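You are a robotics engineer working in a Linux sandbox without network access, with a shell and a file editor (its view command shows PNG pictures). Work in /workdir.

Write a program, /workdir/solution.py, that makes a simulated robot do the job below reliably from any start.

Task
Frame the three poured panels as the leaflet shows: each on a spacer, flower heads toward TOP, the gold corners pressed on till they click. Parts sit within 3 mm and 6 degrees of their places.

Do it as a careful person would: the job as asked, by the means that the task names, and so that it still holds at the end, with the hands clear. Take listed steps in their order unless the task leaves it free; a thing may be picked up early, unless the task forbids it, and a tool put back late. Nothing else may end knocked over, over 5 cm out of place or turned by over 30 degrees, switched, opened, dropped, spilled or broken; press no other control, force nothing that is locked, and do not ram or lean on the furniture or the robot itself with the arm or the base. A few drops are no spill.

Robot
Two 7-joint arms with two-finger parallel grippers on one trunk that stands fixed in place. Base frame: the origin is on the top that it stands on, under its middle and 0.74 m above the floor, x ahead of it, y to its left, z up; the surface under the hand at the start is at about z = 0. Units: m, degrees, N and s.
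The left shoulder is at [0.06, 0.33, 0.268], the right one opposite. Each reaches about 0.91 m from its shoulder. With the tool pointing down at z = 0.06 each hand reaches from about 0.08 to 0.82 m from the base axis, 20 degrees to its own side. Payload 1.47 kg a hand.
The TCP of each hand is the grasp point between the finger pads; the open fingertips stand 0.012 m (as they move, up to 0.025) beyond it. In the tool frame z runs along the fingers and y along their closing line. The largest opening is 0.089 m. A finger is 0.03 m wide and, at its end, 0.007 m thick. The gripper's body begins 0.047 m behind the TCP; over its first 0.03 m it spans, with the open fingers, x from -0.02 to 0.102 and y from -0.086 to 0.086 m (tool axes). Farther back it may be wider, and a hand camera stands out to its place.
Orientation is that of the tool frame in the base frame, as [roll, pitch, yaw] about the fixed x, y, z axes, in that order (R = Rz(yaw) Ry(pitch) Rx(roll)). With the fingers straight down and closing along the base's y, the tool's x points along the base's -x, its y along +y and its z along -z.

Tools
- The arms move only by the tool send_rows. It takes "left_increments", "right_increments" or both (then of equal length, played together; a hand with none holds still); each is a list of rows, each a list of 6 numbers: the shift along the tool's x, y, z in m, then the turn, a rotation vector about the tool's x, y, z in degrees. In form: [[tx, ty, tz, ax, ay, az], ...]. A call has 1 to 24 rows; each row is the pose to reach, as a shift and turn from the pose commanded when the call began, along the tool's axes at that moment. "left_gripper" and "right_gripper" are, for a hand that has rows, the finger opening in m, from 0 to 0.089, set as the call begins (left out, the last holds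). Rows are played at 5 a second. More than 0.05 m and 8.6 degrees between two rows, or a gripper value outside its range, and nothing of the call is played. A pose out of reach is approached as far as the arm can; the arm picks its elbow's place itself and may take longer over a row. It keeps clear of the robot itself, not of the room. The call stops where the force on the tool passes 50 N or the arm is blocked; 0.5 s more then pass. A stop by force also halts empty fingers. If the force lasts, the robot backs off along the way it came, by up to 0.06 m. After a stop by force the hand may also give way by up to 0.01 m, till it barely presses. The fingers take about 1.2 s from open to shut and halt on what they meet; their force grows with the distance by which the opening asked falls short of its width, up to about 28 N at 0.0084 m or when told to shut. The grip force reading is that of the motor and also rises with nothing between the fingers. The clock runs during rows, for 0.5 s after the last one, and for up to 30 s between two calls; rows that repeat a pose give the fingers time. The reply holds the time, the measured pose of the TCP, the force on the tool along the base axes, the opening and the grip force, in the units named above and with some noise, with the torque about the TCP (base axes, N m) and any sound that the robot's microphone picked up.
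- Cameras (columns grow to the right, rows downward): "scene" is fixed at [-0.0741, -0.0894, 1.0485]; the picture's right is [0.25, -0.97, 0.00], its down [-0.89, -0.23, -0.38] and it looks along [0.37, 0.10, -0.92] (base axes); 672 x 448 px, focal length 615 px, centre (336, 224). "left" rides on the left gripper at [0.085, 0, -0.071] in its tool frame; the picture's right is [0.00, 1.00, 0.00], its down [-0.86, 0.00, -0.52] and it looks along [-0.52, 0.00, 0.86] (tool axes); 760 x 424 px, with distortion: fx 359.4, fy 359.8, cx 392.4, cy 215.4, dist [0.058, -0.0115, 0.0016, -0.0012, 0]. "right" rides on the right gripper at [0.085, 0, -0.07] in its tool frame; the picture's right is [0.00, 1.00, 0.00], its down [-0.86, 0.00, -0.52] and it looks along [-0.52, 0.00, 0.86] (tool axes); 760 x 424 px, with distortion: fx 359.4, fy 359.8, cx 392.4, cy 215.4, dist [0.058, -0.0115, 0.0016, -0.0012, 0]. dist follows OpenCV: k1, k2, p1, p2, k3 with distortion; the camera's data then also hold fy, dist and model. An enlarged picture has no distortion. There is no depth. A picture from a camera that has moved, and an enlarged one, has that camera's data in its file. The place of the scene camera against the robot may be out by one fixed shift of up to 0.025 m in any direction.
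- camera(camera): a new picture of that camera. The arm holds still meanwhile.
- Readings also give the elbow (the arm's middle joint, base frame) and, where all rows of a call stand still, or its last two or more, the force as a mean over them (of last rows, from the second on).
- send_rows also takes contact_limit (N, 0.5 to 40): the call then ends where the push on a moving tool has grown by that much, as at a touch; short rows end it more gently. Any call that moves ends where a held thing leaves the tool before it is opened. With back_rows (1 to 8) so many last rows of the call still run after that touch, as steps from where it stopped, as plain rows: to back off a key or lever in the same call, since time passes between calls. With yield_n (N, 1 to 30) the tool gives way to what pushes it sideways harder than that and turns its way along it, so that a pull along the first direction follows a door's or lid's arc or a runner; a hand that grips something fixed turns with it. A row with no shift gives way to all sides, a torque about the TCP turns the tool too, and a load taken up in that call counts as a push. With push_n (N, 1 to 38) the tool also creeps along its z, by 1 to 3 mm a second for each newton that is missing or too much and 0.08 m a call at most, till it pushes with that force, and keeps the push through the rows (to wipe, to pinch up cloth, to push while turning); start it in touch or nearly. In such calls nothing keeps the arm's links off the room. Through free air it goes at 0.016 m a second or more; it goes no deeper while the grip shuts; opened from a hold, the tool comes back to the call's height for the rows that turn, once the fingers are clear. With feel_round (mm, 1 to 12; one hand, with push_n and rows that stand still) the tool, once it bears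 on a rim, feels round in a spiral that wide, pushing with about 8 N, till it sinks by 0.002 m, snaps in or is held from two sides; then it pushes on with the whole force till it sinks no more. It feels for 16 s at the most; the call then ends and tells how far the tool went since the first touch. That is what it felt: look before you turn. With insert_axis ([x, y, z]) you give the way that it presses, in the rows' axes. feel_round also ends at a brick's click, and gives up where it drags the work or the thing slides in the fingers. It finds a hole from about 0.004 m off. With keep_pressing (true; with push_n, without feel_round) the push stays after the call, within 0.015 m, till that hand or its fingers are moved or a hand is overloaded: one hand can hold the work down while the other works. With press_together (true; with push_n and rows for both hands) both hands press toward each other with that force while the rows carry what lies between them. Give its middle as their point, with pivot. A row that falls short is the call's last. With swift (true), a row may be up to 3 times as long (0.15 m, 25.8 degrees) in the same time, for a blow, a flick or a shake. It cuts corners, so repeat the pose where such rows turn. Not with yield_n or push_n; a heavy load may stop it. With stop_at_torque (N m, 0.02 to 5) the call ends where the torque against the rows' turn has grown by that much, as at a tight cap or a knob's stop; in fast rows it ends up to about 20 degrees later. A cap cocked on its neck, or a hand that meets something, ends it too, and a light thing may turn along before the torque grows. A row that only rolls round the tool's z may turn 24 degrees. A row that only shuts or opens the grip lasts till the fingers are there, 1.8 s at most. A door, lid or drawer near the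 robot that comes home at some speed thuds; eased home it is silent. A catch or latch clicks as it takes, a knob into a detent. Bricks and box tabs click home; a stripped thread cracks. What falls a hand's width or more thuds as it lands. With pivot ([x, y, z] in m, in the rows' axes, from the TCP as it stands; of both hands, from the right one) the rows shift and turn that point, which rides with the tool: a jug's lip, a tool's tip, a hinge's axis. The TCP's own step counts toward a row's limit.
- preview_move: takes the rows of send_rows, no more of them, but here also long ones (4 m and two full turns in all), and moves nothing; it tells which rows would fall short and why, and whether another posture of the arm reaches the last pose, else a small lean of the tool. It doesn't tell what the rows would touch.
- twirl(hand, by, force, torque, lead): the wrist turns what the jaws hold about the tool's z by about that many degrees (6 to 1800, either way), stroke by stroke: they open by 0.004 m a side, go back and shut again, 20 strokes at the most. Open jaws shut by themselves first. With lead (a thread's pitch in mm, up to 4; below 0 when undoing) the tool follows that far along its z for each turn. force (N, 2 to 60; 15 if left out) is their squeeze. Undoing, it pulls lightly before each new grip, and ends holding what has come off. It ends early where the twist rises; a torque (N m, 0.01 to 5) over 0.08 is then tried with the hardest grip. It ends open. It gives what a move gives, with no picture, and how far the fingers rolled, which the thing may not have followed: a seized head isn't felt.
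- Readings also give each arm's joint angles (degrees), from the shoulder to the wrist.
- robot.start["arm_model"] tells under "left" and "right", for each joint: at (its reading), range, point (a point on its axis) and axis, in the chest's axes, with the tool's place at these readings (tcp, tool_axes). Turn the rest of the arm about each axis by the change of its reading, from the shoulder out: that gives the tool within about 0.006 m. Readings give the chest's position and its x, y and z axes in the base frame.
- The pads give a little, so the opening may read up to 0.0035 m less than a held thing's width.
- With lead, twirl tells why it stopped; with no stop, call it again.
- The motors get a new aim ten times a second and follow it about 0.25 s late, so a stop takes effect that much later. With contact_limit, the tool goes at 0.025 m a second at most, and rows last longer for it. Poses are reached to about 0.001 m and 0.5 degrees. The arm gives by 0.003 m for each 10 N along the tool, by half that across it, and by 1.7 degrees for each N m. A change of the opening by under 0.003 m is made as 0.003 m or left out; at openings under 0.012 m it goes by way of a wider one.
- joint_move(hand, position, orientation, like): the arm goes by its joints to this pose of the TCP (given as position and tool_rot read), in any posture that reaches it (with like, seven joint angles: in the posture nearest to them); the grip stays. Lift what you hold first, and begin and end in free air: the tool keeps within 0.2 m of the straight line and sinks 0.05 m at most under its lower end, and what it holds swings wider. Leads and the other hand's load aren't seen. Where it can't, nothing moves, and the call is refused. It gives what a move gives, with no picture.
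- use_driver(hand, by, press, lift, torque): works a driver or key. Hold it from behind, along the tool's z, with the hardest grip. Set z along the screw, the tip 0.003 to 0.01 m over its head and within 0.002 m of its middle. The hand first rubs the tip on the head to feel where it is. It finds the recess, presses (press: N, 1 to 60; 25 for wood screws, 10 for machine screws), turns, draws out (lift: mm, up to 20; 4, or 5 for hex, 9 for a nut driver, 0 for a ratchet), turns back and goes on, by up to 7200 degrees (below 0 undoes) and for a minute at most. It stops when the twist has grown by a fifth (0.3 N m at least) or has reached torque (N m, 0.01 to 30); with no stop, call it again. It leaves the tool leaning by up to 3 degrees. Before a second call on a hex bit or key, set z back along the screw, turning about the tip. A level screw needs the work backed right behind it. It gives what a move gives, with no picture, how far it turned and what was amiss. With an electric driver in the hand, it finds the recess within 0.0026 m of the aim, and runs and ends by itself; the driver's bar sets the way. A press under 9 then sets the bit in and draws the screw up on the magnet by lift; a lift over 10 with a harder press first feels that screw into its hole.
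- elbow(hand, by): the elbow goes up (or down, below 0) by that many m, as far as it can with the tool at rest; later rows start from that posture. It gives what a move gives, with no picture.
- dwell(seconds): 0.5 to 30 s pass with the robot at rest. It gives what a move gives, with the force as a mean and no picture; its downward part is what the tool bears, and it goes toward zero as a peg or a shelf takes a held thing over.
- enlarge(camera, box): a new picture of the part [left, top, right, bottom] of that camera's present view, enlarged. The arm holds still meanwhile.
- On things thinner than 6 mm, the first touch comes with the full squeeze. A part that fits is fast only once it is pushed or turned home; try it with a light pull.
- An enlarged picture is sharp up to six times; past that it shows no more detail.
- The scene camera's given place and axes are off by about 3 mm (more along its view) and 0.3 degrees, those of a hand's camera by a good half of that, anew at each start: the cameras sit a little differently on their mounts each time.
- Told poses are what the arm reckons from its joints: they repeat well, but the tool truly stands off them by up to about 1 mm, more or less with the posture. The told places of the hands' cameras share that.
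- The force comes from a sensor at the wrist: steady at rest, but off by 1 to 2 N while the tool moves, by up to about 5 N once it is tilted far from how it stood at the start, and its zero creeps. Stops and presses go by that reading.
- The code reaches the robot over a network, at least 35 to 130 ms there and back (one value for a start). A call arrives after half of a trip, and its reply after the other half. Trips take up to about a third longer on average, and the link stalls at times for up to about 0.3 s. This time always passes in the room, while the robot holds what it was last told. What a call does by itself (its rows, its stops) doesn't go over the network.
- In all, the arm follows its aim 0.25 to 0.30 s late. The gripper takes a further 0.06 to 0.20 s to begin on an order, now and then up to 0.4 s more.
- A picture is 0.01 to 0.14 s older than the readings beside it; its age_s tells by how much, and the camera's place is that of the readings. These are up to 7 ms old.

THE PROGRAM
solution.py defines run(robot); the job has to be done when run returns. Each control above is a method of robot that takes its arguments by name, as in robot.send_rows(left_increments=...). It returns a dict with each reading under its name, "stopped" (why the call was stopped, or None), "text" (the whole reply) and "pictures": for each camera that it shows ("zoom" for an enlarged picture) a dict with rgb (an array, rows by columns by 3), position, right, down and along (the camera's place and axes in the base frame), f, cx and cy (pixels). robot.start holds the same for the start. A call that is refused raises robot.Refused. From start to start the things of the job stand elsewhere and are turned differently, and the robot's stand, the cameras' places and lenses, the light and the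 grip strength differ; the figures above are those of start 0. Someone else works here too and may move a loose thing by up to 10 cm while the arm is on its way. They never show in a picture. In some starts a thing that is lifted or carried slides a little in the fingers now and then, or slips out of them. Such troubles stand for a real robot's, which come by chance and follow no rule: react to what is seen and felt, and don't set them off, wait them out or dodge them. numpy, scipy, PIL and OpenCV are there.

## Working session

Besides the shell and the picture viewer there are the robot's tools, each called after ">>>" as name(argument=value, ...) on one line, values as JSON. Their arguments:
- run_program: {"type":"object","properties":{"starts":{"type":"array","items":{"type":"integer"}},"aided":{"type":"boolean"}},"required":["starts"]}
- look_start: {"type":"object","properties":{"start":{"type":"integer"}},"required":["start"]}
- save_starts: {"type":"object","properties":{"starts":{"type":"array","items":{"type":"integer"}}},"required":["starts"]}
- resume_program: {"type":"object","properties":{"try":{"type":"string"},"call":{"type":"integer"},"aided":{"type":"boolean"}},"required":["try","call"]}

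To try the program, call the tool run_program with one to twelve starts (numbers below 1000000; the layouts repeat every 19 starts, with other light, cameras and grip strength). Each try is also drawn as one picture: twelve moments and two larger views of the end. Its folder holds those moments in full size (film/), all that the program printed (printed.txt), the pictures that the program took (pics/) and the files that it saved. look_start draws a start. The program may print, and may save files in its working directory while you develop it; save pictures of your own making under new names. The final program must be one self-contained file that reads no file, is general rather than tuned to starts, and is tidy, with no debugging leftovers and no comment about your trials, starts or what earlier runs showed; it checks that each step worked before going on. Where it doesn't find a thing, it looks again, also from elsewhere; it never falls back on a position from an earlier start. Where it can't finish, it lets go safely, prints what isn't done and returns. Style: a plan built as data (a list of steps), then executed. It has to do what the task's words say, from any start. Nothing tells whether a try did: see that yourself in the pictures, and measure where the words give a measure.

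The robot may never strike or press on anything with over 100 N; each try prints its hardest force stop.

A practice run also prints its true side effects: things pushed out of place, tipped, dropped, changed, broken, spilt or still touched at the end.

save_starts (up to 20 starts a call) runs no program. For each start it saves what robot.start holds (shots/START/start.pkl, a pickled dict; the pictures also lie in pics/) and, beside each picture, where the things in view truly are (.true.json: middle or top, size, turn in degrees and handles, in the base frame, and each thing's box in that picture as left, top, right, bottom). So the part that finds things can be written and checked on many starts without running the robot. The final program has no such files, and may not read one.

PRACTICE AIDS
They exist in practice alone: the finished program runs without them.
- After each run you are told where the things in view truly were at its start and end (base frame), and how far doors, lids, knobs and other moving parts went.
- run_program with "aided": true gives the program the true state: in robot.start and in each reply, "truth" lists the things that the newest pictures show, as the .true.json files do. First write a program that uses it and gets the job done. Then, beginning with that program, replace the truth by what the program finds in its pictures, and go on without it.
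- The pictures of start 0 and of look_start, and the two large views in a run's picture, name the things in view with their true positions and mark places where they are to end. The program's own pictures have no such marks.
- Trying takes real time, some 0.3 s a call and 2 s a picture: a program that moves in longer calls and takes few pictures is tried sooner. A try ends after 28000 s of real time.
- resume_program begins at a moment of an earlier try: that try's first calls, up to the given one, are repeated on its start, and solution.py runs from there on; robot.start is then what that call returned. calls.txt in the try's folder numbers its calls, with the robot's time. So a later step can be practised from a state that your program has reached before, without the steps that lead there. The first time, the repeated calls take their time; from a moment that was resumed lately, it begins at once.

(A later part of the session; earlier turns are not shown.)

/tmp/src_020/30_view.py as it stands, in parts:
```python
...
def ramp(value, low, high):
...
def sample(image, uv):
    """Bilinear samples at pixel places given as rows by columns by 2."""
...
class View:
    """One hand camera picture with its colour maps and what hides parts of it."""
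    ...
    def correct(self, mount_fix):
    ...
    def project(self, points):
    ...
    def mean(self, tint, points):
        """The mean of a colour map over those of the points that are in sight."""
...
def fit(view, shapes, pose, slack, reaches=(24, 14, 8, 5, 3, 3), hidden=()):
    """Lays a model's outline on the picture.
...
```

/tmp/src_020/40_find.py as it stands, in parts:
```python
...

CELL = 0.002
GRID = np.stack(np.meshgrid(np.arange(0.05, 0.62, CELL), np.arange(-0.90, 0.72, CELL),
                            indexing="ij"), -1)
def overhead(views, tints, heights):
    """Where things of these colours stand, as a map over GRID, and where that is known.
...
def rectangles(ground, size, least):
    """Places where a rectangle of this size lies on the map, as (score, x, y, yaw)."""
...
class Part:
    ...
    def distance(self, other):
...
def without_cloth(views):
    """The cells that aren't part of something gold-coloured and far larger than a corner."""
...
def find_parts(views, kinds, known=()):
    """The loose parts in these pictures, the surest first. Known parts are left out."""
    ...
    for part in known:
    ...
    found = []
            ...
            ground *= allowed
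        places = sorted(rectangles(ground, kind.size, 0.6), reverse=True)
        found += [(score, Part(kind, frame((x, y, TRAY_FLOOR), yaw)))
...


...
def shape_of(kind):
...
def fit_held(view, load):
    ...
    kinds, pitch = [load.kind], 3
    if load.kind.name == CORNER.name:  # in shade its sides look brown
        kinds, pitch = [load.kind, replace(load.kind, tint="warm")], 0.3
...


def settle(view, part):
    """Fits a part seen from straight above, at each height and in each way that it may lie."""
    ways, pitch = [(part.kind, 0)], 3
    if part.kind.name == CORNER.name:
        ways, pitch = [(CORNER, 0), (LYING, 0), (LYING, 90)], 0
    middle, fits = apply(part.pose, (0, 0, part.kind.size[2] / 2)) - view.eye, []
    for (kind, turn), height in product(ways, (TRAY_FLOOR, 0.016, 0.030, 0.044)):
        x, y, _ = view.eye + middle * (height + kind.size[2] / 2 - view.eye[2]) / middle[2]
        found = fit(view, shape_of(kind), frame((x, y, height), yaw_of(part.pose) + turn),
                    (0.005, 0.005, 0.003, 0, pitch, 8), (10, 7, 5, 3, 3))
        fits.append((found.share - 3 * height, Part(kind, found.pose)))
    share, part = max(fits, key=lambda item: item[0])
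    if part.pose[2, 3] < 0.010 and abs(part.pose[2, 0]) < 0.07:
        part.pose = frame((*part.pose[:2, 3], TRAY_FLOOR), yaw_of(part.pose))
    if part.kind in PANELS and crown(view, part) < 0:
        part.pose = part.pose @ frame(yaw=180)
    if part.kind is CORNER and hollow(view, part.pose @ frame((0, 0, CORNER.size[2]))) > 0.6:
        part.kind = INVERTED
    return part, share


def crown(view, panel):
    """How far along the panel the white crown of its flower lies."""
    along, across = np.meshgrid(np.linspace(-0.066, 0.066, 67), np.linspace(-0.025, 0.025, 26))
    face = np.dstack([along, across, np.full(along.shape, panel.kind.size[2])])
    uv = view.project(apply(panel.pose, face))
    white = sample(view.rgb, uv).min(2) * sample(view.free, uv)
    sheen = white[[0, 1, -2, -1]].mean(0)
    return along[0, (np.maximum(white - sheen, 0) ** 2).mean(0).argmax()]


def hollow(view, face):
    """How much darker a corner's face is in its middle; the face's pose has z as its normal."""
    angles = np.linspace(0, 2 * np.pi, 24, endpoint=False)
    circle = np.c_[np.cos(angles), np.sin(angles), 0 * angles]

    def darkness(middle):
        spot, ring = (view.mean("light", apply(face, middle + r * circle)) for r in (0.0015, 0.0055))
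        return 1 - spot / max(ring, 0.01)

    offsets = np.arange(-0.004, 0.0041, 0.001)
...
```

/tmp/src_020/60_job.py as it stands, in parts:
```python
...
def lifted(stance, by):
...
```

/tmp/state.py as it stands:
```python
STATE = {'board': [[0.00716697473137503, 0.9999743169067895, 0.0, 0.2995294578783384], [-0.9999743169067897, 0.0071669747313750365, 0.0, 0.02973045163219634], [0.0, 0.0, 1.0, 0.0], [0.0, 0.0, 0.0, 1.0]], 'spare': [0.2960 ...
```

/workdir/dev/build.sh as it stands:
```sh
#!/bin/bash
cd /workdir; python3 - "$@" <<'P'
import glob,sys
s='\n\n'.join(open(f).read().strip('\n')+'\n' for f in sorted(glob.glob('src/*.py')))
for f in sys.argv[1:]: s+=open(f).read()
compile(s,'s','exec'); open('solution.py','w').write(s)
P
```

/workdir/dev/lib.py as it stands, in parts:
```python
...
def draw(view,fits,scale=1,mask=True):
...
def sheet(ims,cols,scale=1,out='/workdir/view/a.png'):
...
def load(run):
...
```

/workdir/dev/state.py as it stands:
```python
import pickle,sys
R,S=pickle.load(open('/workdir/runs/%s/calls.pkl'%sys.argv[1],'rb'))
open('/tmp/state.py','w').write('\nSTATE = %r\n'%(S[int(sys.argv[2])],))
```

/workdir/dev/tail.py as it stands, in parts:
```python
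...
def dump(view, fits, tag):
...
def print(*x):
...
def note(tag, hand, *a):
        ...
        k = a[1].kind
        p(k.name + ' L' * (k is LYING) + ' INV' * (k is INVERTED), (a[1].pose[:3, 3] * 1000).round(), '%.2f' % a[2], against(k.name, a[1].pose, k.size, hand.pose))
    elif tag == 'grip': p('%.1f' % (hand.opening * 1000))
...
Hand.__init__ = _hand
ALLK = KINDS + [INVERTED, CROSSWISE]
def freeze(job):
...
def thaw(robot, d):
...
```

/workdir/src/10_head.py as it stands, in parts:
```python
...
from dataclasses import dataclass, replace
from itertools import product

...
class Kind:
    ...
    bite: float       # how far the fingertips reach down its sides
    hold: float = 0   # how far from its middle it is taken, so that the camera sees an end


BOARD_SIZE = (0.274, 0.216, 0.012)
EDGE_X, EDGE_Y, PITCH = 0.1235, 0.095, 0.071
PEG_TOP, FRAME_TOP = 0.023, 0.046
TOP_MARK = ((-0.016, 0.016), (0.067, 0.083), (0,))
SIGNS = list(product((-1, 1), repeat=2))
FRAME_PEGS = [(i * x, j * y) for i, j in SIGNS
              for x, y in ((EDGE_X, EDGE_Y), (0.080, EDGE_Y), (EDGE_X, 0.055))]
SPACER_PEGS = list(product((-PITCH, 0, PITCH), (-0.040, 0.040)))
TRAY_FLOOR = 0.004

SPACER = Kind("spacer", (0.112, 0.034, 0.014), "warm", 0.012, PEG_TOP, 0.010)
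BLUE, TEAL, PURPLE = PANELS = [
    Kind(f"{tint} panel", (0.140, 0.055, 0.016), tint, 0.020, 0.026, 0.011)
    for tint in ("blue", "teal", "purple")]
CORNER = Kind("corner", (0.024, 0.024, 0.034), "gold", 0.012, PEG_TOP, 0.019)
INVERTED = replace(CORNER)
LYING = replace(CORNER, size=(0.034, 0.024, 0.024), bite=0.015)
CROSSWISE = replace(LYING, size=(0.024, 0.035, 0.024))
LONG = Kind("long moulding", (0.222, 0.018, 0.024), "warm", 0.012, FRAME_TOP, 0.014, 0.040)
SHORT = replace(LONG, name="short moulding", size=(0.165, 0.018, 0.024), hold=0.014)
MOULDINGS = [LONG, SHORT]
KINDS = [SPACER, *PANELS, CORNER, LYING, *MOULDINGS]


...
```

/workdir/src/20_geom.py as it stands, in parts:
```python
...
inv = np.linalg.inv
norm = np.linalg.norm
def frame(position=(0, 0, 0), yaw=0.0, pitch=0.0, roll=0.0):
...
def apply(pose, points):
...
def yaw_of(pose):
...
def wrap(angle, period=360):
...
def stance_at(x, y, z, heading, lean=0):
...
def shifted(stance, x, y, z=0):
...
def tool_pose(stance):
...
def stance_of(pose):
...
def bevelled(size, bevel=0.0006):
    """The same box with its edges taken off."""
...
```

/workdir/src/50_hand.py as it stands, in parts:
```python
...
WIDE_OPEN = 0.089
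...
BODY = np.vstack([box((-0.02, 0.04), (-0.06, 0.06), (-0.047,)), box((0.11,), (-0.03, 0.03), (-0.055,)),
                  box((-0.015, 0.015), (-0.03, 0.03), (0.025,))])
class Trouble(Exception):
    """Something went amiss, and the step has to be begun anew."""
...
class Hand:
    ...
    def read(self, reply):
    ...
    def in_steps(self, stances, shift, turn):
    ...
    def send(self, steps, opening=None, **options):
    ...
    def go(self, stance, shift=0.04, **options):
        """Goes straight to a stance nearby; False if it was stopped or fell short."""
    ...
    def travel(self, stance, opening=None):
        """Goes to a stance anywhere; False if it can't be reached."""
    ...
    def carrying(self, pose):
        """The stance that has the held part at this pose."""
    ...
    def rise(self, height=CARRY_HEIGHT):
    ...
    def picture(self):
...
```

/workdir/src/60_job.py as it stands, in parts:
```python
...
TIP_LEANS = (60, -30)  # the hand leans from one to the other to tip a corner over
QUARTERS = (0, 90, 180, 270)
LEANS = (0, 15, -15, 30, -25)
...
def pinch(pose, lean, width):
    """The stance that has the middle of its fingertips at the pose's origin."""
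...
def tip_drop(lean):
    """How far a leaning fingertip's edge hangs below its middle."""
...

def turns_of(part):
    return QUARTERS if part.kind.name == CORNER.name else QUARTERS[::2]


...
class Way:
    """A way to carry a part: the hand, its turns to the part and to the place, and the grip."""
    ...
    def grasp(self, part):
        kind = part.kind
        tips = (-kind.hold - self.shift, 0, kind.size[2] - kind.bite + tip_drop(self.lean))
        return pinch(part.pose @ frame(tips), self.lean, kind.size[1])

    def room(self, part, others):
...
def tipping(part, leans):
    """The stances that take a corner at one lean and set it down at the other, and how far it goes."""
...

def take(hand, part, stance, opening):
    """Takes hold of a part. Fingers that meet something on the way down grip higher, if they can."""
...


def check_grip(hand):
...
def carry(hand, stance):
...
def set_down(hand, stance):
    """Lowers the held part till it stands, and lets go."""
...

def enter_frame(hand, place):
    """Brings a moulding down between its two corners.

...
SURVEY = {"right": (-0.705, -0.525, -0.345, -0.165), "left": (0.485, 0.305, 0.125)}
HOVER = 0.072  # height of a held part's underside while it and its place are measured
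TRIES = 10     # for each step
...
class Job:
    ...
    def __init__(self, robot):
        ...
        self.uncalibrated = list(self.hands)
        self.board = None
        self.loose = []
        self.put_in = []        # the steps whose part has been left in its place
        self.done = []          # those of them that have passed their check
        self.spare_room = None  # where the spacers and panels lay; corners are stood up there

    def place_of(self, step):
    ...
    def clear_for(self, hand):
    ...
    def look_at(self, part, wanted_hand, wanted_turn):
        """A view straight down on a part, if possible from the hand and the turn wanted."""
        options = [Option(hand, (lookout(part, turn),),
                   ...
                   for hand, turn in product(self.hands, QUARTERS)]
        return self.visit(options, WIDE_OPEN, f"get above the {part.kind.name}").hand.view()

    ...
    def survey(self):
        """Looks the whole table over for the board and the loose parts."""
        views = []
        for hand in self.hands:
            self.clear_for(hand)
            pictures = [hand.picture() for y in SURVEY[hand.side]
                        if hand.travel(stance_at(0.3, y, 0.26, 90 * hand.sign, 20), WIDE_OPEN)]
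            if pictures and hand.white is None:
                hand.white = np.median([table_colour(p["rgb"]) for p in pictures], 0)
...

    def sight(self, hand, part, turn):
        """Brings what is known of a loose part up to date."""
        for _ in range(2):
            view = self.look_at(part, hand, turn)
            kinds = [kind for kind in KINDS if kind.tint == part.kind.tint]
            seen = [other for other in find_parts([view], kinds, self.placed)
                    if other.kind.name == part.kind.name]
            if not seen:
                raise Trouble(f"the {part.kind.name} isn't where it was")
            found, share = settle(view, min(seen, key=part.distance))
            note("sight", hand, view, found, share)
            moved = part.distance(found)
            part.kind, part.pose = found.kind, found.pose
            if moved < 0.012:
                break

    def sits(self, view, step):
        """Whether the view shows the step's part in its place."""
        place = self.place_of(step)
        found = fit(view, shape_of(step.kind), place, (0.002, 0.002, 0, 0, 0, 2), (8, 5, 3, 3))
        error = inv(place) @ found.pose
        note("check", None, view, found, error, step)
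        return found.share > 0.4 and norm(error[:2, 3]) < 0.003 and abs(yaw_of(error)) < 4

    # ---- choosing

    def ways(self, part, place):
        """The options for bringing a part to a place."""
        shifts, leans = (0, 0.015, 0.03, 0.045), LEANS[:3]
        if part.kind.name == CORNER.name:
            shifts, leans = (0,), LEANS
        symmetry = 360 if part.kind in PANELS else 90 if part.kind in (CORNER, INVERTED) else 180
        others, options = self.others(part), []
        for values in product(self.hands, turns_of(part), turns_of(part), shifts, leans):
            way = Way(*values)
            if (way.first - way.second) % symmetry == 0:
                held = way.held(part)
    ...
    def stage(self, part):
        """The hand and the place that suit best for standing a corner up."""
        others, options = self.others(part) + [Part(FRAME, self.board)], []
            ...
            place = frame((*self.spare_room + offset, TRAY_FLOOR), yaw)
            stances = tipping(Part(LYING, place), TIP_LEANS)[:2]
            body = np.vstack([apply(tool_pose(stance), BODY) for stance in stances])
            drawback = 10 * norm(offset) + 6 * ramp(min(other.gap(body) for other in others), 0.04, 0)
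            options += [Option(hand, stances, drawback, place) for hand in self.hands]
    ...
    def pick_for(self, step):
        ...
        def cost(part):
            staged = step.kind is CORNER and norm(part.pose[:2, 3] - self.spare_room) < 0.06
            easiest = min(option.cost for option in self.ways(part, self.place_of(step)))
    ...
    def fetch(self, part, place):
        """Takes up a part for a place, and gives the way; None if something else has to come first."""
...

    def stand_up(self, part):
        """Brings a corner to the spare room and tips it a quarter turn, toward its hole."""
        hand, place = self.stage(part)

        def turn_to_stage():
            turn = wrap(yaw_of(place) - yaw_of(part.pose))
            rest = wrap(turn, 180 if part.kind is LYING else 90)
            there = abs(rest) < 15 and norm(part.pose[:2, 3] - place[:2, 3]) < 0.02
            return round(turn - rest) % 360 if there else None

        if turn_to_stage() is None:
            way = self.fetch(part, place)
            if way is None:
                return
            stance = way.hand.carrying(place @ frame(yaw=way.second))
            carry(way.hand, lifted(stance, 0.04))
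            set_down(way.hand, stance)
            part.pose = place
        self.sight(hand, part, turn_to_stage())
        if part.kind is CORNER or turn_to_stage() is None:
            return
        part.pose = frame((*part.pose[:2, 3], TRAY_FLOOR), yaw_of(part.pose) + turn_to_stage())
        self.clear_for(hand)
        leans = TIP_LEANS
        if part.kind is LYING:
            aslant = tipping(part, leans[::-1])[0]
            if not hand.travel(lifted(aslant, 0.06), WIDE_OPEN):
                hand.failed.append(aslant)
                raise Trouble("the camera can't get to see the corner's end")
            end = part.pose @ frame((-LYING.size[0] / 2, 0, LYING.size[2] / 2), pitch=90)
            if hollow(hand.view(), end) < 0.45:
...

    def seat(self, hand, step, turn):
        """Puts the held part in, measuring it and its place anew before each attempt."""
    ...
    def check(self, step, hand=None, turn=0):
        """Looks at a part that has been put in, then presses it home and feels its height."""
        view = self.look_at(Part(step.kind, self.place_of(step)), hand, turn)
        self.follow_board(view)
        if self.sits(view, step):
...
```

View /workdir/view/a.png

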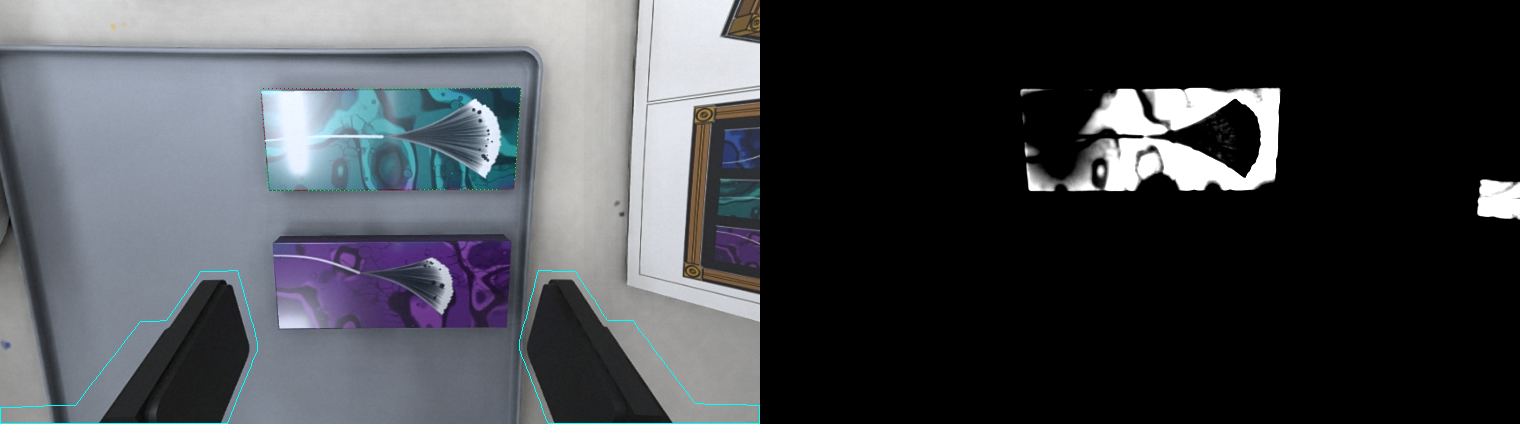

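```bash
cd /workdir; cat > /tmp/panels.py <<'E'
exec(open('/workdir/dev/lib.py').read())
import os
out=[]
for d in sorted(glob.glob('/workdir/runs/01[89]_*')+glob.glob('/workdir/runs/020_*')):
    if not os.path.exists(d+'/log.pkl'): continue
    try: L,view=load(os.path.basename(d))
    except Exception as e: continue
    seen={}
    for l in open(d+'/log.txt'):
        m=re.match(r' *\d+/(\d+) . sight +(\w+) panel',l)
        if m and len(seen.setdefault(m.group(2),[]))<2: seen[m.group(2)].append(int(m.group(1)))
    if d.endswith('020_start48'): seen['teal']=[26]
    for c,ns in seen.items():
        for n in ns:
            T=[t for t in L[n-1]['truth'] or [] if c in t['name'] and 'panel' in t['name']]
            if T:
                e=L[n-1]; W={x['side']:x['white'] for x in L if x['white'] is not None}
                out.append((os.path.basename(d),n,c,T[0],e,W[e['side']]))
pickle.dump(out,open('/tmp/panels.pkl','wb')); print(len(out))
E
python3 /tmp/panels.py
cat > /tmp/p2.py <<'E'
exec(open('/workdir/dev/lib.py').read())
K=dict(blue=BLUE,teal=TEAL,purple=PURPLE)
rows=[];faces=[]
for d,n,c,T,e,W in pickle.load(open('/tmp/panels.pkl','rb')):
    p=dict(e['pic']); p['rgb']=cv2.imdecode(p['rgb'],1); v=View(p,e['mount'],e['fix'],W,e['opening'])
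    hue,s,val=cv2.split(cv2.cvtColor(cv2.GaussianBlur(v.rgb,(0,0),0.8),cv2.COLOR_RGB2HSV))
    v.tints['paint']=ramp(hue,150,160)*ramp(hue,320,310)*ramp(s,0.22,0.36)
    pose=frame((*T['centre'][:2],0.004),T['yaw']+90)
    r=[]
    for tint in (c,'paint'):
        fs=[fit(v,[(bevelled(K[c].size),tint,1)],pose@frame((x,0,0)),(0.005,0.005,0.003,0,3,8),(10,7,5,3,3)) for x in (0.002,-0.02,0.02)]
        r+=[fs[0].share,max(f.share for f in fs[1:]),norm((fs[0].pose-pose)[:2,3])*1000]
    along, across = np.meshgrid(np.linspace(-0.066, 0.066, 133), np.linspace(-0.025, 0.025, 51))
    uv=v.project(apply(fs[0].pose,np.dstack([along,across,np.full(along.shape,0.016)])))
    rgb=sample(v.rgb,uv); white=rgb.min(2)
    a=(np.maximum(white-white[[0,1,2,-3,-2,-1]].mean(0),0)**2).mean(0)
    g=np.abs(cv2.Sobel(cv2.GaussianBlur(white,(0,0),0.7),cv2.CV_32F,1,0))**2
    b=cv2.blur(g.mean(0)[None],(9,1))[0]
    r+=[a[67:].max()/a[:66].max(), b[67:].sum()/b[:66].sum(), b[67:].max()/b[:66].max()]
    rows.append((c,d,r)); faces.append((min(r[6],1/r[6]) ,(rgb.clip(0,1)*255).astype(np.uint8)[:,:,::-1]))
for c in K:
    A=np.array([r for k,d,r in rows if k==c]); print(c,len(A)); print(' min',A.min(0)); print(' med',np.median(A,0)); print(' max',A.max(0))
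faces.sort(key=lambda f:-f[0]); sheet([f[1] for f in faces[:24]],6,1.8)
E
rm -f view/a.png; python3 /tmp/p2.py
```

```text
Traceback (most recent call last):
  File "/tmp/panels.py", line 9, in <module>
    for l in open(d+'/log.txt'):
             ~~~~^^^^^^^^^^^^^^
FileNotFoundError: [Errno 2] No such file or directory: '/workdir/runs/018_start0/log.txt'
Traceback (most recent call last):
  File "/tmp/p2.py", line 4, in <module>
    for d,n,c,T,e,W in pickle.load(open('/tmp/panels.pkl','rb')):
                                   ~~~~^^^^^^^^^^^^^^^^^^^^^^^^
FileNotFoundError: [Errno 2] No such file or directory: '/tmp/panels.pkl'
```

View /workdir/view/a.png

```text
The path /workdir/view/a.png does not exist. Please provide a valid path.
```

```bash
cd /workdir; sed -i "s#d+'/log.pkl'#d+'/log.txt'#" /tmp/panels.py; python3 /tmp/panels.py; python3 /tmp/p2.py
```

```text
69
blue 20
 min [0.75 0.53 0.15 0.75 0.53 0.15 5.78 4.1  7.51]
 med [ 0.86  0.63  0.63  0.86  0.63  0.63 22.77  6.41 18.17]
 max [ 0.94  0.69  1.94  0.94  0.69  1.94 47.97  9.57 25.59]
teal 28
 min [0.61 0.4  0.15 0.73 0.5  0.09 2.68 5.55 9.69]
 med [ 0.67  0.51  0.61  0.77  0.61  0.58  9.42  8.54 13.13]
 max [ 0.73  0.59  1.98  0.88  0.73  2.   75.49 15.48 36.71]
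purple 21
 min [0.72 0.51 0.16 0.72 0.52 0.13 3.49 4.82 7.84]
 med [ 0.81  0.61  0.79  0.83  0.63  0.8   6.41  6.06 15.18]
 max [ 0.87  0.7   1.3   0.91  0.7   1.3  31.07 12.23 26.78]
```

View /workdir/view/a.png

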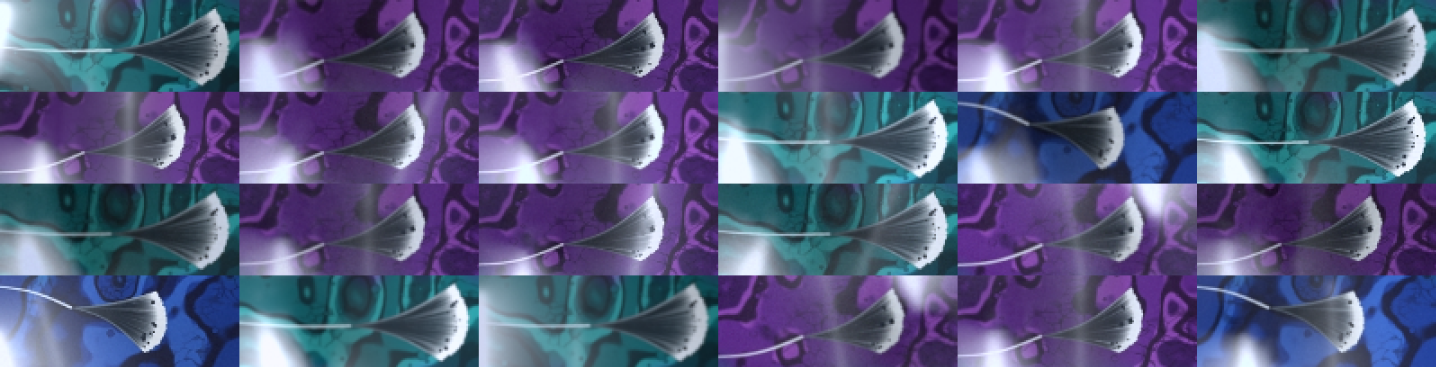

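```bash
cd /workdir; rm -rf /tmp/src_026; cp -r src /tmp/src_026; python3 - <<'E'
def sub(f,a,b,n=1):
    s=open(f).read(); assert s.count(a)==n,(f,a,s.count(a)); open(f,'w').write(s.replace(a,b))
H,F,J='src/10_head.py','src/40_find.py','src/60_job.py'
sub(H,'''KINDS = [SPACER, *PANELS, CORNER, LYING, *MOULDINGS]
''','''UPTURNED = {kind: replace(kind, hold=0) for kind in MOULDINGS}
SIDEWAYS = {kind: replace(kind, size=(kind.size[0], 0.024, 0.018), bite=0.0105, hold=0)
            for kind in MOULDINGS}
UPRIGHT = {kind.name: kind for kind in (SPACER, *PANELS, CORNER, *MOULDINGS)}
KINDS = [*UPRIGHT.values(), LYING]
''')
sub(H,'''    hold: float = 0   # how far from its middle it is taken, so that the camera sees an end
''','''    hold: float = 0   # how far from its middle it is taken, so that the camera sees an end

    @property
    def upright(self):
        """The same part, standing as it does in the frame."""
        return UPRIGHT[self.name]

    @property
    def symmetry(self):
        """The least turn after which it lies as before."""
        return 360 if self in PANELS else 90 if self.size[0] == self.size[1] else 180
''')
s=open(F).read()
a=s.index('def settle('); b=s.index('def hollow(')
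s=s[:a]+'''def settle(view, part):
    """Fits a part seen from straight above, at each height and in each way that it may lie.

    Gives the part as found, and the share of its outline that the picture bears out.
    """
    upright = part.kind.upright
    ways, pitch = [(upright, frame())], 3
    if upright is CORNER:
        ways, pitch = ways + [(LYING, frame()), (LYING, frame(yaw=90))], 0
    elif upright in MOULDINGS:
        ways += [(SIDEWAYS[upright], frame())]
    elif upright in PANELS:  # glare may have hidden one end
        ways += [(upright, frame((x, 0, 0))) for x in (-0.02, -0.01, 0.01, 0.02)]
    middle, fits = apply(part.pose, (0, 0, part.kind.size[2] / 2)) - view.eye, []
    for (kind, offset), height in product(ways, (TRAY_FLOOR, 0.016, 0.030, 0.044)):
        x, y, _ = view.eye + middle * (height + kind.size[2] / 2 - view.eye[2]) / middle[2]
        found = fit(view, shape_of(kind), frame((x, y, height), yaw_of(part.pose)) @ offset,
                    (0.005, 0.005, 0.003, 0, pitch, 8), (10, 7, 5, 3, 3))
        fits.append((found.share - 3 * (height - TRAY_FLOOR), Part(kind, found.pose)))
    share, part = max(fits, key=lambda item: item[0])
    if part.pose[2, 3] < 0.010 and abs(part.pose[2, 0]) < 0.07:
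        part.pose = frame((*part.pose[:2, 3], TRAY_FLOOR), yaw_of(part.pose))
    top = part.pose @ frame((0, 0, part.kind.size[2]))
    if part.kind in PANELS:
        lead = crown(view, top)
        part.pose = part.pose @ frame(yaw=180 * (lead < 0))
        share *= abs(lead) > CLEAR_LEAD
    elif part.kind is CORNER and hollow(view, top) > 0.6:
        part.kind = INVERTED
    elif part.kind in MOULDINGS and drilled(view, top, part.kind):
        part.kind = UPTURNED[upright]
    return part, share


def crown(view, face):
    """How clearly the flower's head lies toward the x of a panel's face, from -1 to 1.

    The head's white crown has sharp edges, which glare hasn't.
    """
    along, across = np.meshgrid(np.linspace(-0.066, 0.066, 133), np.linspace(-0.025, 0.025, 51))
    uv = view.project(apply(face, np.dstack([along, across, 0 * along])))
    white = cv2.GaussianBlur(sample(view.rgb, uv).min(2), (0, 0), 0.7)
    edges = (np.gradient(white, axis=1) ** 2 * sample(view.free, uv)).mean(0)
    edges = np.convolve(edges, np.ones(9), "same") + 1e-9
    ahead, behind = edges[along[0] > 0].max(), edges[along[0] < 0].max()
    return (ahead - behind) / (ahead + behind)


'''+s[b:]
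s=s.replace('''"""How much darker a corner's face is in its middle; the face's pose has z as its normal."""''','''"""How much darker a face is in its middle; the face's pose has z as its normal."""''')
s=s.rstrip('\n')+'''


def drilled(view, face, kind):
    """Whether this face of a moulding shows one of the holes, which lie near its ends."""
    hole = kind.size[0] / 2 - 0.029
    contrast = max(hollow(view, face @ frame((x, 0, 0))) - hollow(view, face @ frame((0.7 * x, 0, 0)))
                   for x in (-hole, hole))
    note("holes", None, round(contrast, 2))
    return contrast > 0.3
'''
s=s.replace('''CELL = 0.002
''','''CLEAR_LEAD = 0.4  # a flower's direction counts as seen from here on
CELL = 0.002
''')
s=s.replace("places = sorted(rectangles(ground, kind.size, 0.6), reverse=True)","places = sorted(rectangles(ground, kind.size, 0.45 if kind in PANELS else 0.6), reverse=True)")
s=s.replace("if load.kind.name == CORNER.name:","if load.kind.upright is CORNER:")
open(F,'w').write(s)

sub(J,'''QUARTERS = (0''','''ROLL = 44              # it rolls by so much to put a moulding on its edge
QUARTERS = (0''')
sub(J,'''def turns_of(part):
    return QUARTERS if part.kind.name == CORNER.name else QUARTERS[::2]
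''','''def grasp(part, shift=0, lean=0):
    """The stance that takes a part across its width."""
    kind = part.kind
    tips = (-kind.hold - shift, 0, kind.size[2] - kind.bite + tip_drop(lean))
    return pinch(part.pose @ frame(tips), lean, kind.size[1])
''')
sub(J,'''        kind = part.kind
        tips = (-kind.hold - self.shift, 0, kind.size[2] - kind.bite + tip_drop(self.lean))
        return pinch(part.pose @ frame(tips), self.lean, kind.size[1])
''','''        return grasp(part, self.shift, self.lean)
''')
sub(J,'''def take(hand, part, stance, opening):''','''def rolled(part, angle):
    """The part rolled about a lower edge, toward its y if the angle is positive."""
    edge = frame((0, np.sign(angle) * part.kind.size[1] / 2, 0))
    return Part(part.kind, part.pose @ edge @ frame(roll=-angle) @ inv(edge))


def overturning(kind, place):
    """The stances that it takes to turn a corner or a moulding over at a place."""
    if kind.upright is CORNER:
        return tipping(Part(LYING, place), TIP_LEANS)[:2]
    return tuple(grasp(rolled(Part(SIDEWAYS[kind.upright], place), angle)) for angle in (-ROLL, ROLL))


def take(hand, part, stance, opening):''')
sub(J,'''def enter_frame(hand, place):''','''def look_aslant(hand, stance):
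    if not hand.travel(stance, WIDE_OPEN):
        raise Trouble(f"the {hand.side} camera can't get to look from the side")
    return hand.view()


def tip_over(hand, part):
    """Tips a corner a quarter turn, toward its hole."""
    leans = TIP_LEANS
    if part.kind is LYING:
        view = look_aslant(hand, lifted(tipping(part, leans[::-1])[0], 0.06))
        end = part.pose @ frame((-LYING.size[0] / 2, 0, LYING.size[2] / 2), pitch=90)
        if hollow(view, end) < 0.45:
            leans = leans[::-1]
    first, second, along = tipping(part, leans)
    take(hand, part, first, part.kind.size[1] + 0.014)
    arrived = hand.go(lifted(first, 0.03)) and hand.go(lifted(second, 0.03))
    check_grip(hand)
    if not arrived:
        raise Trouble(f"the {hand.side} arm can't tip the corner")
    set_down(hand, second)
    part.kind = CORNER if part.kind is LYING else LYING
    part.pose = part.pose @ frame((along, 0, 0))


def roll_over(hand, part):
    """Rolls a moulding onto its edge, toward its holes; the upper finger then pushes it over."""
    upright, (_, width, height), side = part.kind.upright, part.kind.size, 1
    if part.kind is SIDEWAYS[upright]:
        view = look_aslant(hand, stance_of(tool_pose(grasp(rolled(part, ROLL))) @ frame((0, 0, -0.07))))
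        if not drilled(view, part.pose @ frame((0, width / 2, height / 2), roll=-90), upright):
            side = -1
    take(hand, part, grasp(part), width + 0.014)
    arc = [hand.carrying(rolled(part, side * angle).pose) for angle in np.linspace(0, ROLL, 12)]
    arrived = hand.send([lifted(stance, 0.005) for stance in arc + arc[-1:]])
    check_grip(hand)
    if not arrived:
        raise Trouble(f"the {hand.side} arm can't roll the {upright.name}")
    hand.go(lifted(arc[-1], -0.004), 0.002, contact_limit=3)
    note("roll", hand, side, (hand.pose[:3, 3] - arc[-1][:3]) * 1000)
    onward = side * part.pose[:2, 1]
    pushed = shifted(hand.stance, *onward * 0.012)
    hand.load = None
    hand.send(hand.in_steps([pushed], 0.001, 8) + [shifted(pushed, *onward * 2 * up, up)
                                                   for up in np.linspace(0.0015, 0.012, 8)],
              width + 0.003)
    hand.rise()
    part.kind = upright if part.kind is SIDEWAYS[upright] else SIDEWAYS[upright]
    part.pose = part.pose @ frame((0, side * (width + height) / 2, 0))


def enter_frame(hand, place):''')
s=open(J).read()
a=s.index('    def sight('); b=s.index('    # ---- choosing')
s=s[:a]+'''    def sight(self, hand, part, turn):
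        """Brings what is known of a loose part up to date. A poor view is taken anew, from elsewhere."""
        kinds = [kind for kind in KINDS if kind.tint == part.kind.tint]
        for _ in range(4):
            looker = self.look_at(part, hand, turn)
            view = looker.view()
            seen = [other for other in find_parts([view], kinds, self.placed)
                    if other.kind.name == part.kind.name]
            found, share = settle(view, min(seen, key=part.distance)) if seen else (part, 0)
            note("sight", looker, view, found, share)
            if share < 0.5:
                looker.failed.append(looker.stance)
                continue
            moved = part.distance(found)
            part.kind, part.pose = found.kind, found.pose
            if moved < 0.012:
                return
        raise Trouble(f"the {part.kind.name} isn't where it was")

    def sits(self, view, step):
        """Whether the view shows the step's part in its place, and the right way round."""
        kind, place = step.kind, self.place_of(step)
        found = fit(view, shape_of(kind), place, (0.002, 0.002, 0, 0, 0, 2), (8, 5, 3, 3))
        error = inv(place) @ found.pose
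        note("check", None, view, found, error, step)
        if kind in PANELS and crown(view, place @ frame((0, 0, kind.size[2]))) < -CLEAR_LEAD:
            return False
        return found.share > 0.4 and norm(error[:2, 3]) < 0.003 and abs(yaw_of(error)) < 4

'''+s[b:]
a=s.index('    def stand_up('); b=s.index('    def seat(')
s=s[:a]+'''    def stand_up(self, part):
        """Brings a corner or a moulding to the spare room, and turns it over by a quarter."""
        hand, place = self.stage(part)

        def turn_to_stage():
            turn = wrap(yaw_of(place) - yaw_of(part.pose))
            rest = wrap(turn, part.kind.symmetry)
            there = abs(rest) < 15 and norm(part.pose[:2, 3] - place[:2, 3]) < 0.02
            return round(turn - rest) % 360 if there else None

        if turn_to_stage() is None:
            way = self.fetch(part, place)
            if way is None:
                return
            stance = way.hand.carrying(place @ frame(yaw=way.second))
            carry(way.hand, lifted(stance, 0.04))
            set_down(way.hand, stance)
            part.pose = place
        self.sight(hand, part, turn_to_stage())
        if part.kind is part.kind.upright or turn_to_stage() is None:
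            return
        part.pose = frame((*part.pose[:2, 3], TRAY_FLOOR), yaw_of(part.pose) + turn_to_stage())
        self.clear_for(hand)
        try:
            (tip_over if part.kind.upright is CORNER else roll_over)(hand, part)
        except Trouble:
            hand.failed += overturning(part.kind, place)
            raise

'''+s[b:]
open(J,'w').write(s)
sub(J,'''        """A view straight down on a part, if possible from the hand and the turn wanted."""''','''        """Brings a camera straight above a part, if possible the hand and the turn wanted."""''')
sub(J,'''f"get above the {part.kind.name}").hand.view()''','''f"get above the {part.kind.name}").hand''')
sub(J,'''view = self.look_at(Part(step.kind, self.place_of(step)), hand, turn)
''','''view = self.look_at(Part(step.kind, self.place_of(step)), hand, turn).view()
''')
sub(J,'''        shifts, leans = (0, 0.015, 0.03, 0.045), LEANS[:3]
        if part.kind.name == CORNER.name:
            shifts, leans = (0,), LEANS
        symmetry = 360 if part.kind in PANELS else 90 if part.kind in (CORNER, INVERTED) else 180
        others, options = self.others(part), []
        for values in product(self.hands, turns_of(part), turns_of(part), shifts, leans):
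            way = Way(*values)
            if (way.first - way.second) % symmetry == 0:''','''        turns, shifts, leans = QUARTERS[::2], (0, 0.015, 0.03, 0.045), LEANS[:3]
        if part.kind.upright is CORNER:
            turns, shifts, leans = QUARTERS, (0,), LEANS
        others, options = self.others(part), []
        for values in product(self.hands, turns, turns, shifts, leans):
            way = Way(*values)
            if (way.first - way.second) % part.kind.symmetry == 0:''')
sub(J,'''for standing a corner up."""''','''for standing a part up."""''')
sub(J,'''            stances = tipping(Part(LYING, place), TIP_LEANS)[:2]
            body = np.vstack([apply(tool_pose(stance), BODY) for stance in stances])
''','''            stances = overturning(part.kind, place)
            body = np.vstack([Part(part.kind, place).girdle]
                             + [apply(tool_pose(stance), BODY) for stance in stances])
''')
sub(J,'''            staged = step.kind is CORNER and norm(part.pose[:2, 3] - self.spare_room) < 0.06''','''            staged = (step.kind in (CORNER, *MOULDINGS)
                      and norm(part.pose[:2, 3] - self.spare_room) < 0.06)''')
sub(J,"where the spacers and panels lay; corners are stood up there","where the spacers and panels lay; parts are stood up there")
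sub(J,'''HOVER = 0.072''','''SURVEY_SHIFTS = ((0, 0), (0.04, 0.045), (-0.03, -0.045))  # no two surveys in a row see the same
HOVER = 0.072''')
sub(J,'''        self.board = None
''','''        self.survey_shifts = cycle(SURVEY_SHIFTS)
        self.board = None
''')
sub(J,'''        views = []
        for hand in self.hands:
            self.clear_for(hand)
            pictures = [hand.picture() for y in SURVEY[hand.side]
                        if hand.travel(stance_at(0.3, y, 0.26, 90 * hand.sign, 20), WIDE_OPEN)]
''','''        views, shift = [], next(self.survey_shifts)
        for hand in self.hands:
            self.clear_for(hand)
            stances = [stance_at(0.3, y, 0.26, 90 * hand.sign, 20) for y in SURVEY[hand.side]]
            pictures = [hand.picture() for stance in stances
                        if hand.travel(shifted(stance, *shift), WIDE_OPEN)]
''')
sub(H,"from itertools import product","from itertools import cycle, product")
T='dev/tail.py'
sub(T,"ALLK = KINDS + [INVERTED, CROSSWISE]","ALLK = [SPACER, *PANELS, CORNER, LYING, *MOULDINGS, INVERTED, CROSSWISE, *SIDEWAYS.values(), *UPTURNED.values()]")
sub(T,"' INV' * (k is INVERTED),","' INV' * (k is INVERTED) + ' SIDE' * (k in SIDEWAYS.values()) + ' UP' * (k in UPTURNED.values()),")
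E
cat > /tmp/p3.py <<'E'
exec(open('/workdir/dev/lib.py').read())
import os
N=[]
def note(tag,h,*a): N.append(a[0])
K=dict(blue=BLUE,teal=TEAL,purple=PURPLE); R=[]
for d,n,c,T,e,W in pickle.load(open('/tmp/panels.pkl','rb')):
    p=dict(e['pic']); p['rgb']=cv2.imdecode(p['rgb'],1); v=View(p,e['mount'],e['fix'],W,e['opening'])
    seen=find_parts([v],[K[c]])
    if not seen: print('none',d,c); continue
    q,s=settle(v,seen[0]); R.append((s,norm(q.pose[:2,3]-T['centre'][:2])*1000,abs(wrap(yaw_of(q.pose)-T['yaw']-90)),crown(v,q.pose@frame((0,0,.016)))))
R=np.array(R); print('panels share,err,yaw,lead',R.min(0),R.max(0))
R=[]
for d in sorted(glob.glob('/workdir/runs/020_*')):
    L,view=load(os.path.basename(d)); C=[];k=0
    for l in open(d+'/log.txt'):
        m=re.match(r' *\d+/(\d+) . sight +(\w+) moulding \[(.*?)\]',l)
        if m and k<6:
            k+=1;v=view(int(m.group(1))); xy=np.array(m.group(3).split()[:2],float)/1000
            seen=[q for q in find_parts([v],[SPACER,LONG,SHORT]) if q.kind.name.startswith(m.group(2))]
            N.clear(); q,s=settle(v,min(seen,key=lambda q:norm(q.pose[:2,3]-xy)))
            if q.kind not in MOULDINGS: print(d[-7:],m.group(1),q.kind.size,round(s,2),N)
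            else: R.append((s,N[0]))
R=np.array(R); print('upright mouldings share, holes',len(R),R.min(0),R.max(0))
L,view=load('026_start45')
for n in range(1,len(L)+1):
    v=view(n); N.clear(); seen=[q for q in find_parts([v],[SPACER,LONG,SHORT]) if q.kind is SHORT]
    q,s=settle(v,min(seen,key=lambda q:norm(q.pose[:2,3]-(.32,.32)))); T=[t for t in L[n-1]['truth'] if 'short' in t['name'] and t['centre'][1]>.25][0]
    print(T['tilt'],'UP' if q.kind is UPTURNED[SHORT] else q.kind.size[1],round(s,2),N,end='; ')
E
python3 /tmp/p3.py
```

```text
panels share,err,yaw,lead [0.61 0.14 0.02 0.73] [0.94 2.01 0.64 0.95]
start45 73 (0.165, 0.024, 0.018) 1.0 []
start45 82 (0.165, 0.024, 0.018) 1.0 []
upright mouldings share, holes 46 [ 0.89 -0.01] [1.   0.09]
90 0.024 1.0 []; 0 0.018 0.99 [0.04]; 90 0.024 1.0 []; 90 0.024 1.0 []; 180 UP 0.73 [0.79]; 90 0.024 1.0 []; 0 0.018 0.99 [0.05]; 90 0.024 1.0 []; 180 UP 1.0 [0.83]; 90 0.024 1.0 []; 0 0.018 0.99 [0.05]; 90 0.024 1.0 []; 90 0.024 0.97 []; 90 0.024 1.0 []; 
```

```bash
cd /workdir; rm -f view/a.png; python3 - <<'E'
exec(open('/workdir/dev/lib.py').read())
def note(*a): pass
L,view=load('026_start45')
v=view(5); seen=[q for q in find_parts([v],[SPACER,LONG,SHORT]) if q.kind is SHORT]
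g=min(seen,key=lambda q:norm(q.pose[:2,3]-(.32,.32))); q,s=settle(v,g); print(g.pose[:3,3]*1000,yaw_of(g.pose),q.pose[:3,3]*1000,yaw_of(q.pose),s)
f=fit(v,shape_of(SHORT),q.pose,(0.005,0.005,0,0,0,3),(3,))
sheet([draw(v,[f]),cv2.cvtColor((v.tints['warm']*255).astype(np.uint8),8)],2)
E
cat > dev/xr.py <<'E'
_J = Job
def _resume(robot):
    global Job
    job = thaw(robot, STATE)
    for hand in job.hands: hand.aim = hand.pose
    Job = lambda robot: job
    _plain(robot)
_plain, _run = _run, _resume
E
python3 dev/state.py 020_start45 763; dev/build.sh dev/tail.py /tmp/state.py dev/xr.py
```

```text
[322. 320.   4.] 171.94029850746273 [320.05 318.81   4.  ] 171.2685494041412 0.7341772151898734
```

View /workdir/view/a.png

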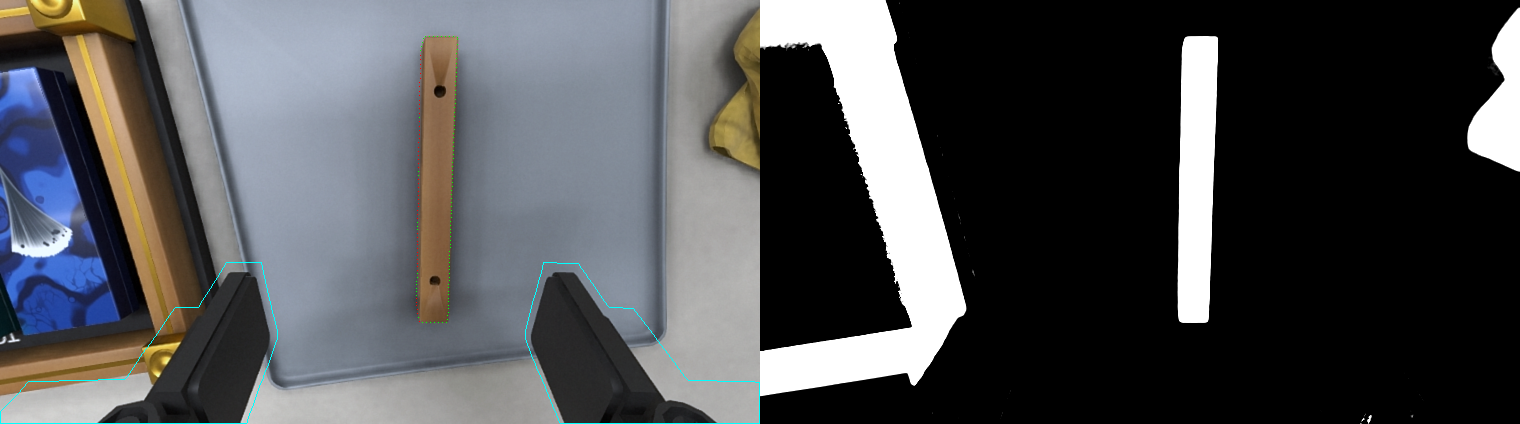

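>>> resume_program(try="020_start45", call=763, aided=true)

```text
start 45: the program ran to its end; ended at 1464 s after 188 calls; force stops 0; side effects: none; picture: runs/027_start45/film.png
truly, at the start (base frame, m): backing board middle [0.299, 0.032, 0.012], turned -90.0 degrees; spacer block middle [0.217, -0.216, 0.011], turned -88.0 degrees; blue canvas panel middle [0.375, -0.382, 0.012], turned -88.0 degrees; spacer block middle [0.219, -0.301, 0.011], turned -88.0 degrees; teal canvas panel middle [0.37, -0.212, 0.012], turned -88.0 degrees; spacer block middle [0.234, -0.377, 0.011], turned -54.0 degrees; purple canvas panel middle [0.372, -0.297, 0.012], turned -88.0 degrees; long moulding middle [0.312, 0.425, 0.016], turned -180.0 degrees; long moulding middle [0.312, 0.377, 0.016], turned -180.0 degrees; short moulding middle [0.312, 0.329, 0.016], turned -180.0 degrees; short moulding middle [0.312, 0.281, 0.016], turned -180.0 degrees; corner block middle [0.471, 0.217, 0.012], turned 166.0 degrees; corner block middle [0.272, 0.244, 0.016], turned 163.0 degrees; corner block middle [0.342, 0.228, 0.021], turned -90.0 degrees; corner block middle [0.2, 0.246, 0.016], turned 58.0 degrees; triptych leaflet middle [0.599, 0.026, 0.133], turned -90.0 degrees
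truly, at the end (base frame, m): backing board middle [0.3, 0.029, 0.012], turned -90.0 degrees; blue canvas panel middle [0.299, 0.099, 0.028], turned -90.0 degrees; teal canvas panel middle [0.3, 0.03, 0.028], turned -90.0 degrees; purple canvas panel middle [0.301, -0.042, 0.028], turned -89.0 degrees; long moulding middle [0.205, 0.029, 0.024], turned 90.0 degrees; long moulding middle [0.395, 0.03, 0.024], turned -90.0 degrees; short moulding middle [0.3, -0.094, 0.024], turned -180.0 degrees; short moulding middle [0.3, 0.152, 0.024], turned -180.0 degrees; corner block middle [0.395, -0.094, 0.029], turned -89.0 degrees; corner block middle [0.394, 0.153, 0.029], turned 0.0 degrees; corner block middle [0.204, 0.152, 0.029], turned -180.0 degrees; corner block middle [0.205, -0.095, 0.029], turned 0.0 degrees; yellow t-shirt middle [0.265, 0.605, 0.022], its own corners (two of the hem, then the upper outer ends) [[0.315, 0.629, 0.003], [0.261, 0.599, 0.002], [0.232, 0.667, 0.001], [0.309, 0.49, 0.001]], the middle of its top edge [0.219, 0.57, 0.002], 22% lying open; moulding tray middle [0.312, 0.325, 0.006], turned -90.0 degrees; panel tray middle [0.304, -0.298, 0.006], turned -88.0 degrees
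188 cpu 7 calls 188 pics 18
```

```bash
cd /workdir; cut -c1-170 runs/027_start45/log.txt | grep -v "enter\|  check\| board "
```

```text
 38/8   whole  ([0.6, 46.6, 0.1], 180, 0.16) ([0.6, 1.0, 0.1], 527, 0.52)
 38/8 L survey [0.3  0.03] -90 sho(318,314,171)
---- call 38 step 13 short moulding
 38/8 L way    short moulding 0 180 0 0 0.5
 42/9 L sight  short moulding SIDE [318. 313.   4.] 1.00 err [-1.5 -0.5] yaw 0 tilt 90 z [0.004, 0.022]
 43/9 L way    short moulding 0 0 0 0 1.8
 45/10 L sight  short moulding SIDE [318. 314.   4.] 1.00 err [-0.6 -0.7] yaw 0 tilt 90 z [0.004, 0.022]
 46/10 L way    short moulding 0 0 0 0 1.8
 60/10 L set    [-0.1  0.1  0.5]
 74/11 R sight  short moulding SIDE [ 294. -300.    4.] 1.00 err [0.7 0. ] yaw -0 tilt 90 z [0.004, 0.022]
 79/12   holes  0.02
 87/12 R roll   -1 [1.35 0.39 0.31]
 89/12 R way    short moulding 0 180 0 0 0.3
 94/13   holes  0.02
 94/13 R sight  short moulding [ 294. -279.    4.] 1.00 err [ 1.6 -0.7] yaw 0 tilt 0 z [0.004, 0.028]
 94/13 R way    short moulding 180 180 0 0 0.3
104/14 R hover  short  [-1.3 -0.1 -0.7  0.4 -0.1] 83 1.00 err [-0.3  1.2] yaw 0 tilt 0
110/14 R down   [-0.1  0.3  9.4] lean 0 F [ 3. -0. -1.] 
111/14 R circle [-0.5  0.6 -0.3] lean 0 F [-0.  1.  4.] 
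121/15 R press  [0.2 0.2 0.1] lean 0 F [-0. -2.  2.] 
133/16   whole  ([-1.4, -0.2, 0.0], 645, 0.54)
158/17 L press  [ 0.2 -0.7  0.1] lean 0 F [0. 0. 2.] 
160/17 L press  [ 0.5 -0.4  0.1] lean 0 F [-0. -0.  2.] 
180/18 R press  [0.3 0.4 0. ] lean 0 F [-0. -1.  2.] 
182/18 R press  [ 0.3 -0.4  0.2] lean 0 F [ 0. -1.  2.] 
cpu 7 calls 188 pics 18
```

```bash
cd /workdir; tail -26 runs/027_start45/log.txt | cut -c1-120; for r in runs/020_*; do tail -40 $r/log.txt | tac | sed '/whole/q' | tac | grep -c press; done | tr '\n' ' '; rm -f view/a.png; python3 - <<'E'
exec(open('/workdir/dev/lib.py').read())
def note(*a): pass
L,view=load('020_start54')
V=[view(n) for n in range(1,8)]
for v,e in zip(V,L): v.correct(np.eye(4))
T=[t for e in L[:7] for t in e['truth'] or [] if 'corner' in t['name']]; print({(tuple(t['centre']),t['tilt'],t['yaw']) for t in T})
for k,h in ((CORNER,0.022),(LYING,0.022)):
    g,_=overhead(V,['gold'],(0.005,h)); print([np.round(r,3).tolist() for r in rectangles(g*without_cloth(V),k.size,0.3)])
sheet([draw(V[n],[]) for n in (5,6)]+[cv2.cvtColor((V[n].tints['gold']*255).astype(np.uint8),8) for n in (5,6)],2)
E
```

```text
111/14 R circle [-0.5  0.6 -0.3] lean 0 F [-0.  1.  4.] 
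116/15   board  [0.8 0.  0.1] 32 0.97
116/15   check  short  [-0.  -0.4 -0.2] 132 0.82
121/15 R press  [0.2 0.2 0.1] lean 0 F [-0. -2.  2.] 
133/16   whole  ([-1.4, -0.2, 0.0], 645, 0.54)
133/16   board  [-0. -0.  0.] 0 0.00
133/16   check  blue p [-0.9 -0.9 -0.1] 80 0.66
133/16   check  teal p [-0.3  0.7  0. ] 63 0.51
133/16   check  purple [0.6 0.6 0.4] 97 0.78
133/16   check  corner [ 0. -0.  0.] 0 0.00
133/16   check  corner [ 0.  -0.1 -0.4] 19 0.42
133/16   check  corner [-0.3 -0.2 -0. ] 1 0.10
133/16   check  corner [-0.4  0.   0.5] 22 0.49
133/16   check  long m [ 0.   0.1 -0.1] 131 0.78
133/16   check  long m [ 0.  -0.  -0.2] 98 0.78
133/16   check  short  [ 0.  -0.  -0.1] 69 0.82
133/16   check  short  [-0.7 -0.2  0. ] 87 0.90
145/17   board  [-0.1 -0.   0. ] 42 1.00
145/17   check  corner [-0.3  1.2 -0. ] 41 0.80
158/17 L press  [ 0.2 -0.7  0.1] lean 0 F [0. 0. 2.] 
160/17 L press  [ 0.5 -0.4  0.1] lean 0 F [-0. -0.  2.] 
166/18   board  [ 0.1 -0.  -0. ] 25 1.00
166/18   check  corner [-0.4  0.9 -0. ] 33 0.66
180/18 R press  [0.3 0.4 0. ] lean 0 F [-0. -1.  2.] 
182/18 R press  [ 0.3 -0.4  0.2] lean 0 F [ 0. -1.  2.] 
cpu 7 calls 188 pics 18
4 4 4 4 0 4 0 4 4 5 4 4 {((0.42, 0.2, 0.016), 90, 160.0), ((0.287, 0.123, 0.016), 90, 165.0), ((0.38, 0.135, 0.016), 90, -94.0), ((0.481, 0.168, 0.012), 90, -28.0)}
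[[0.51, 0.294, 0.126, 14.4], [0.702, 0.38, 0.136, 7.2], [0.713, 0.422, 0.202, 172.8], [0.717, 0.48, 0.17, 72.0]]
[[0.595, 0.284, 0.126, 173.571], [0.757, 0.38, 0.138, 90.0], [0.793, 0.42, 0.204, 160.714], [0.805, 0.478, 0.17, 154.286]]
```

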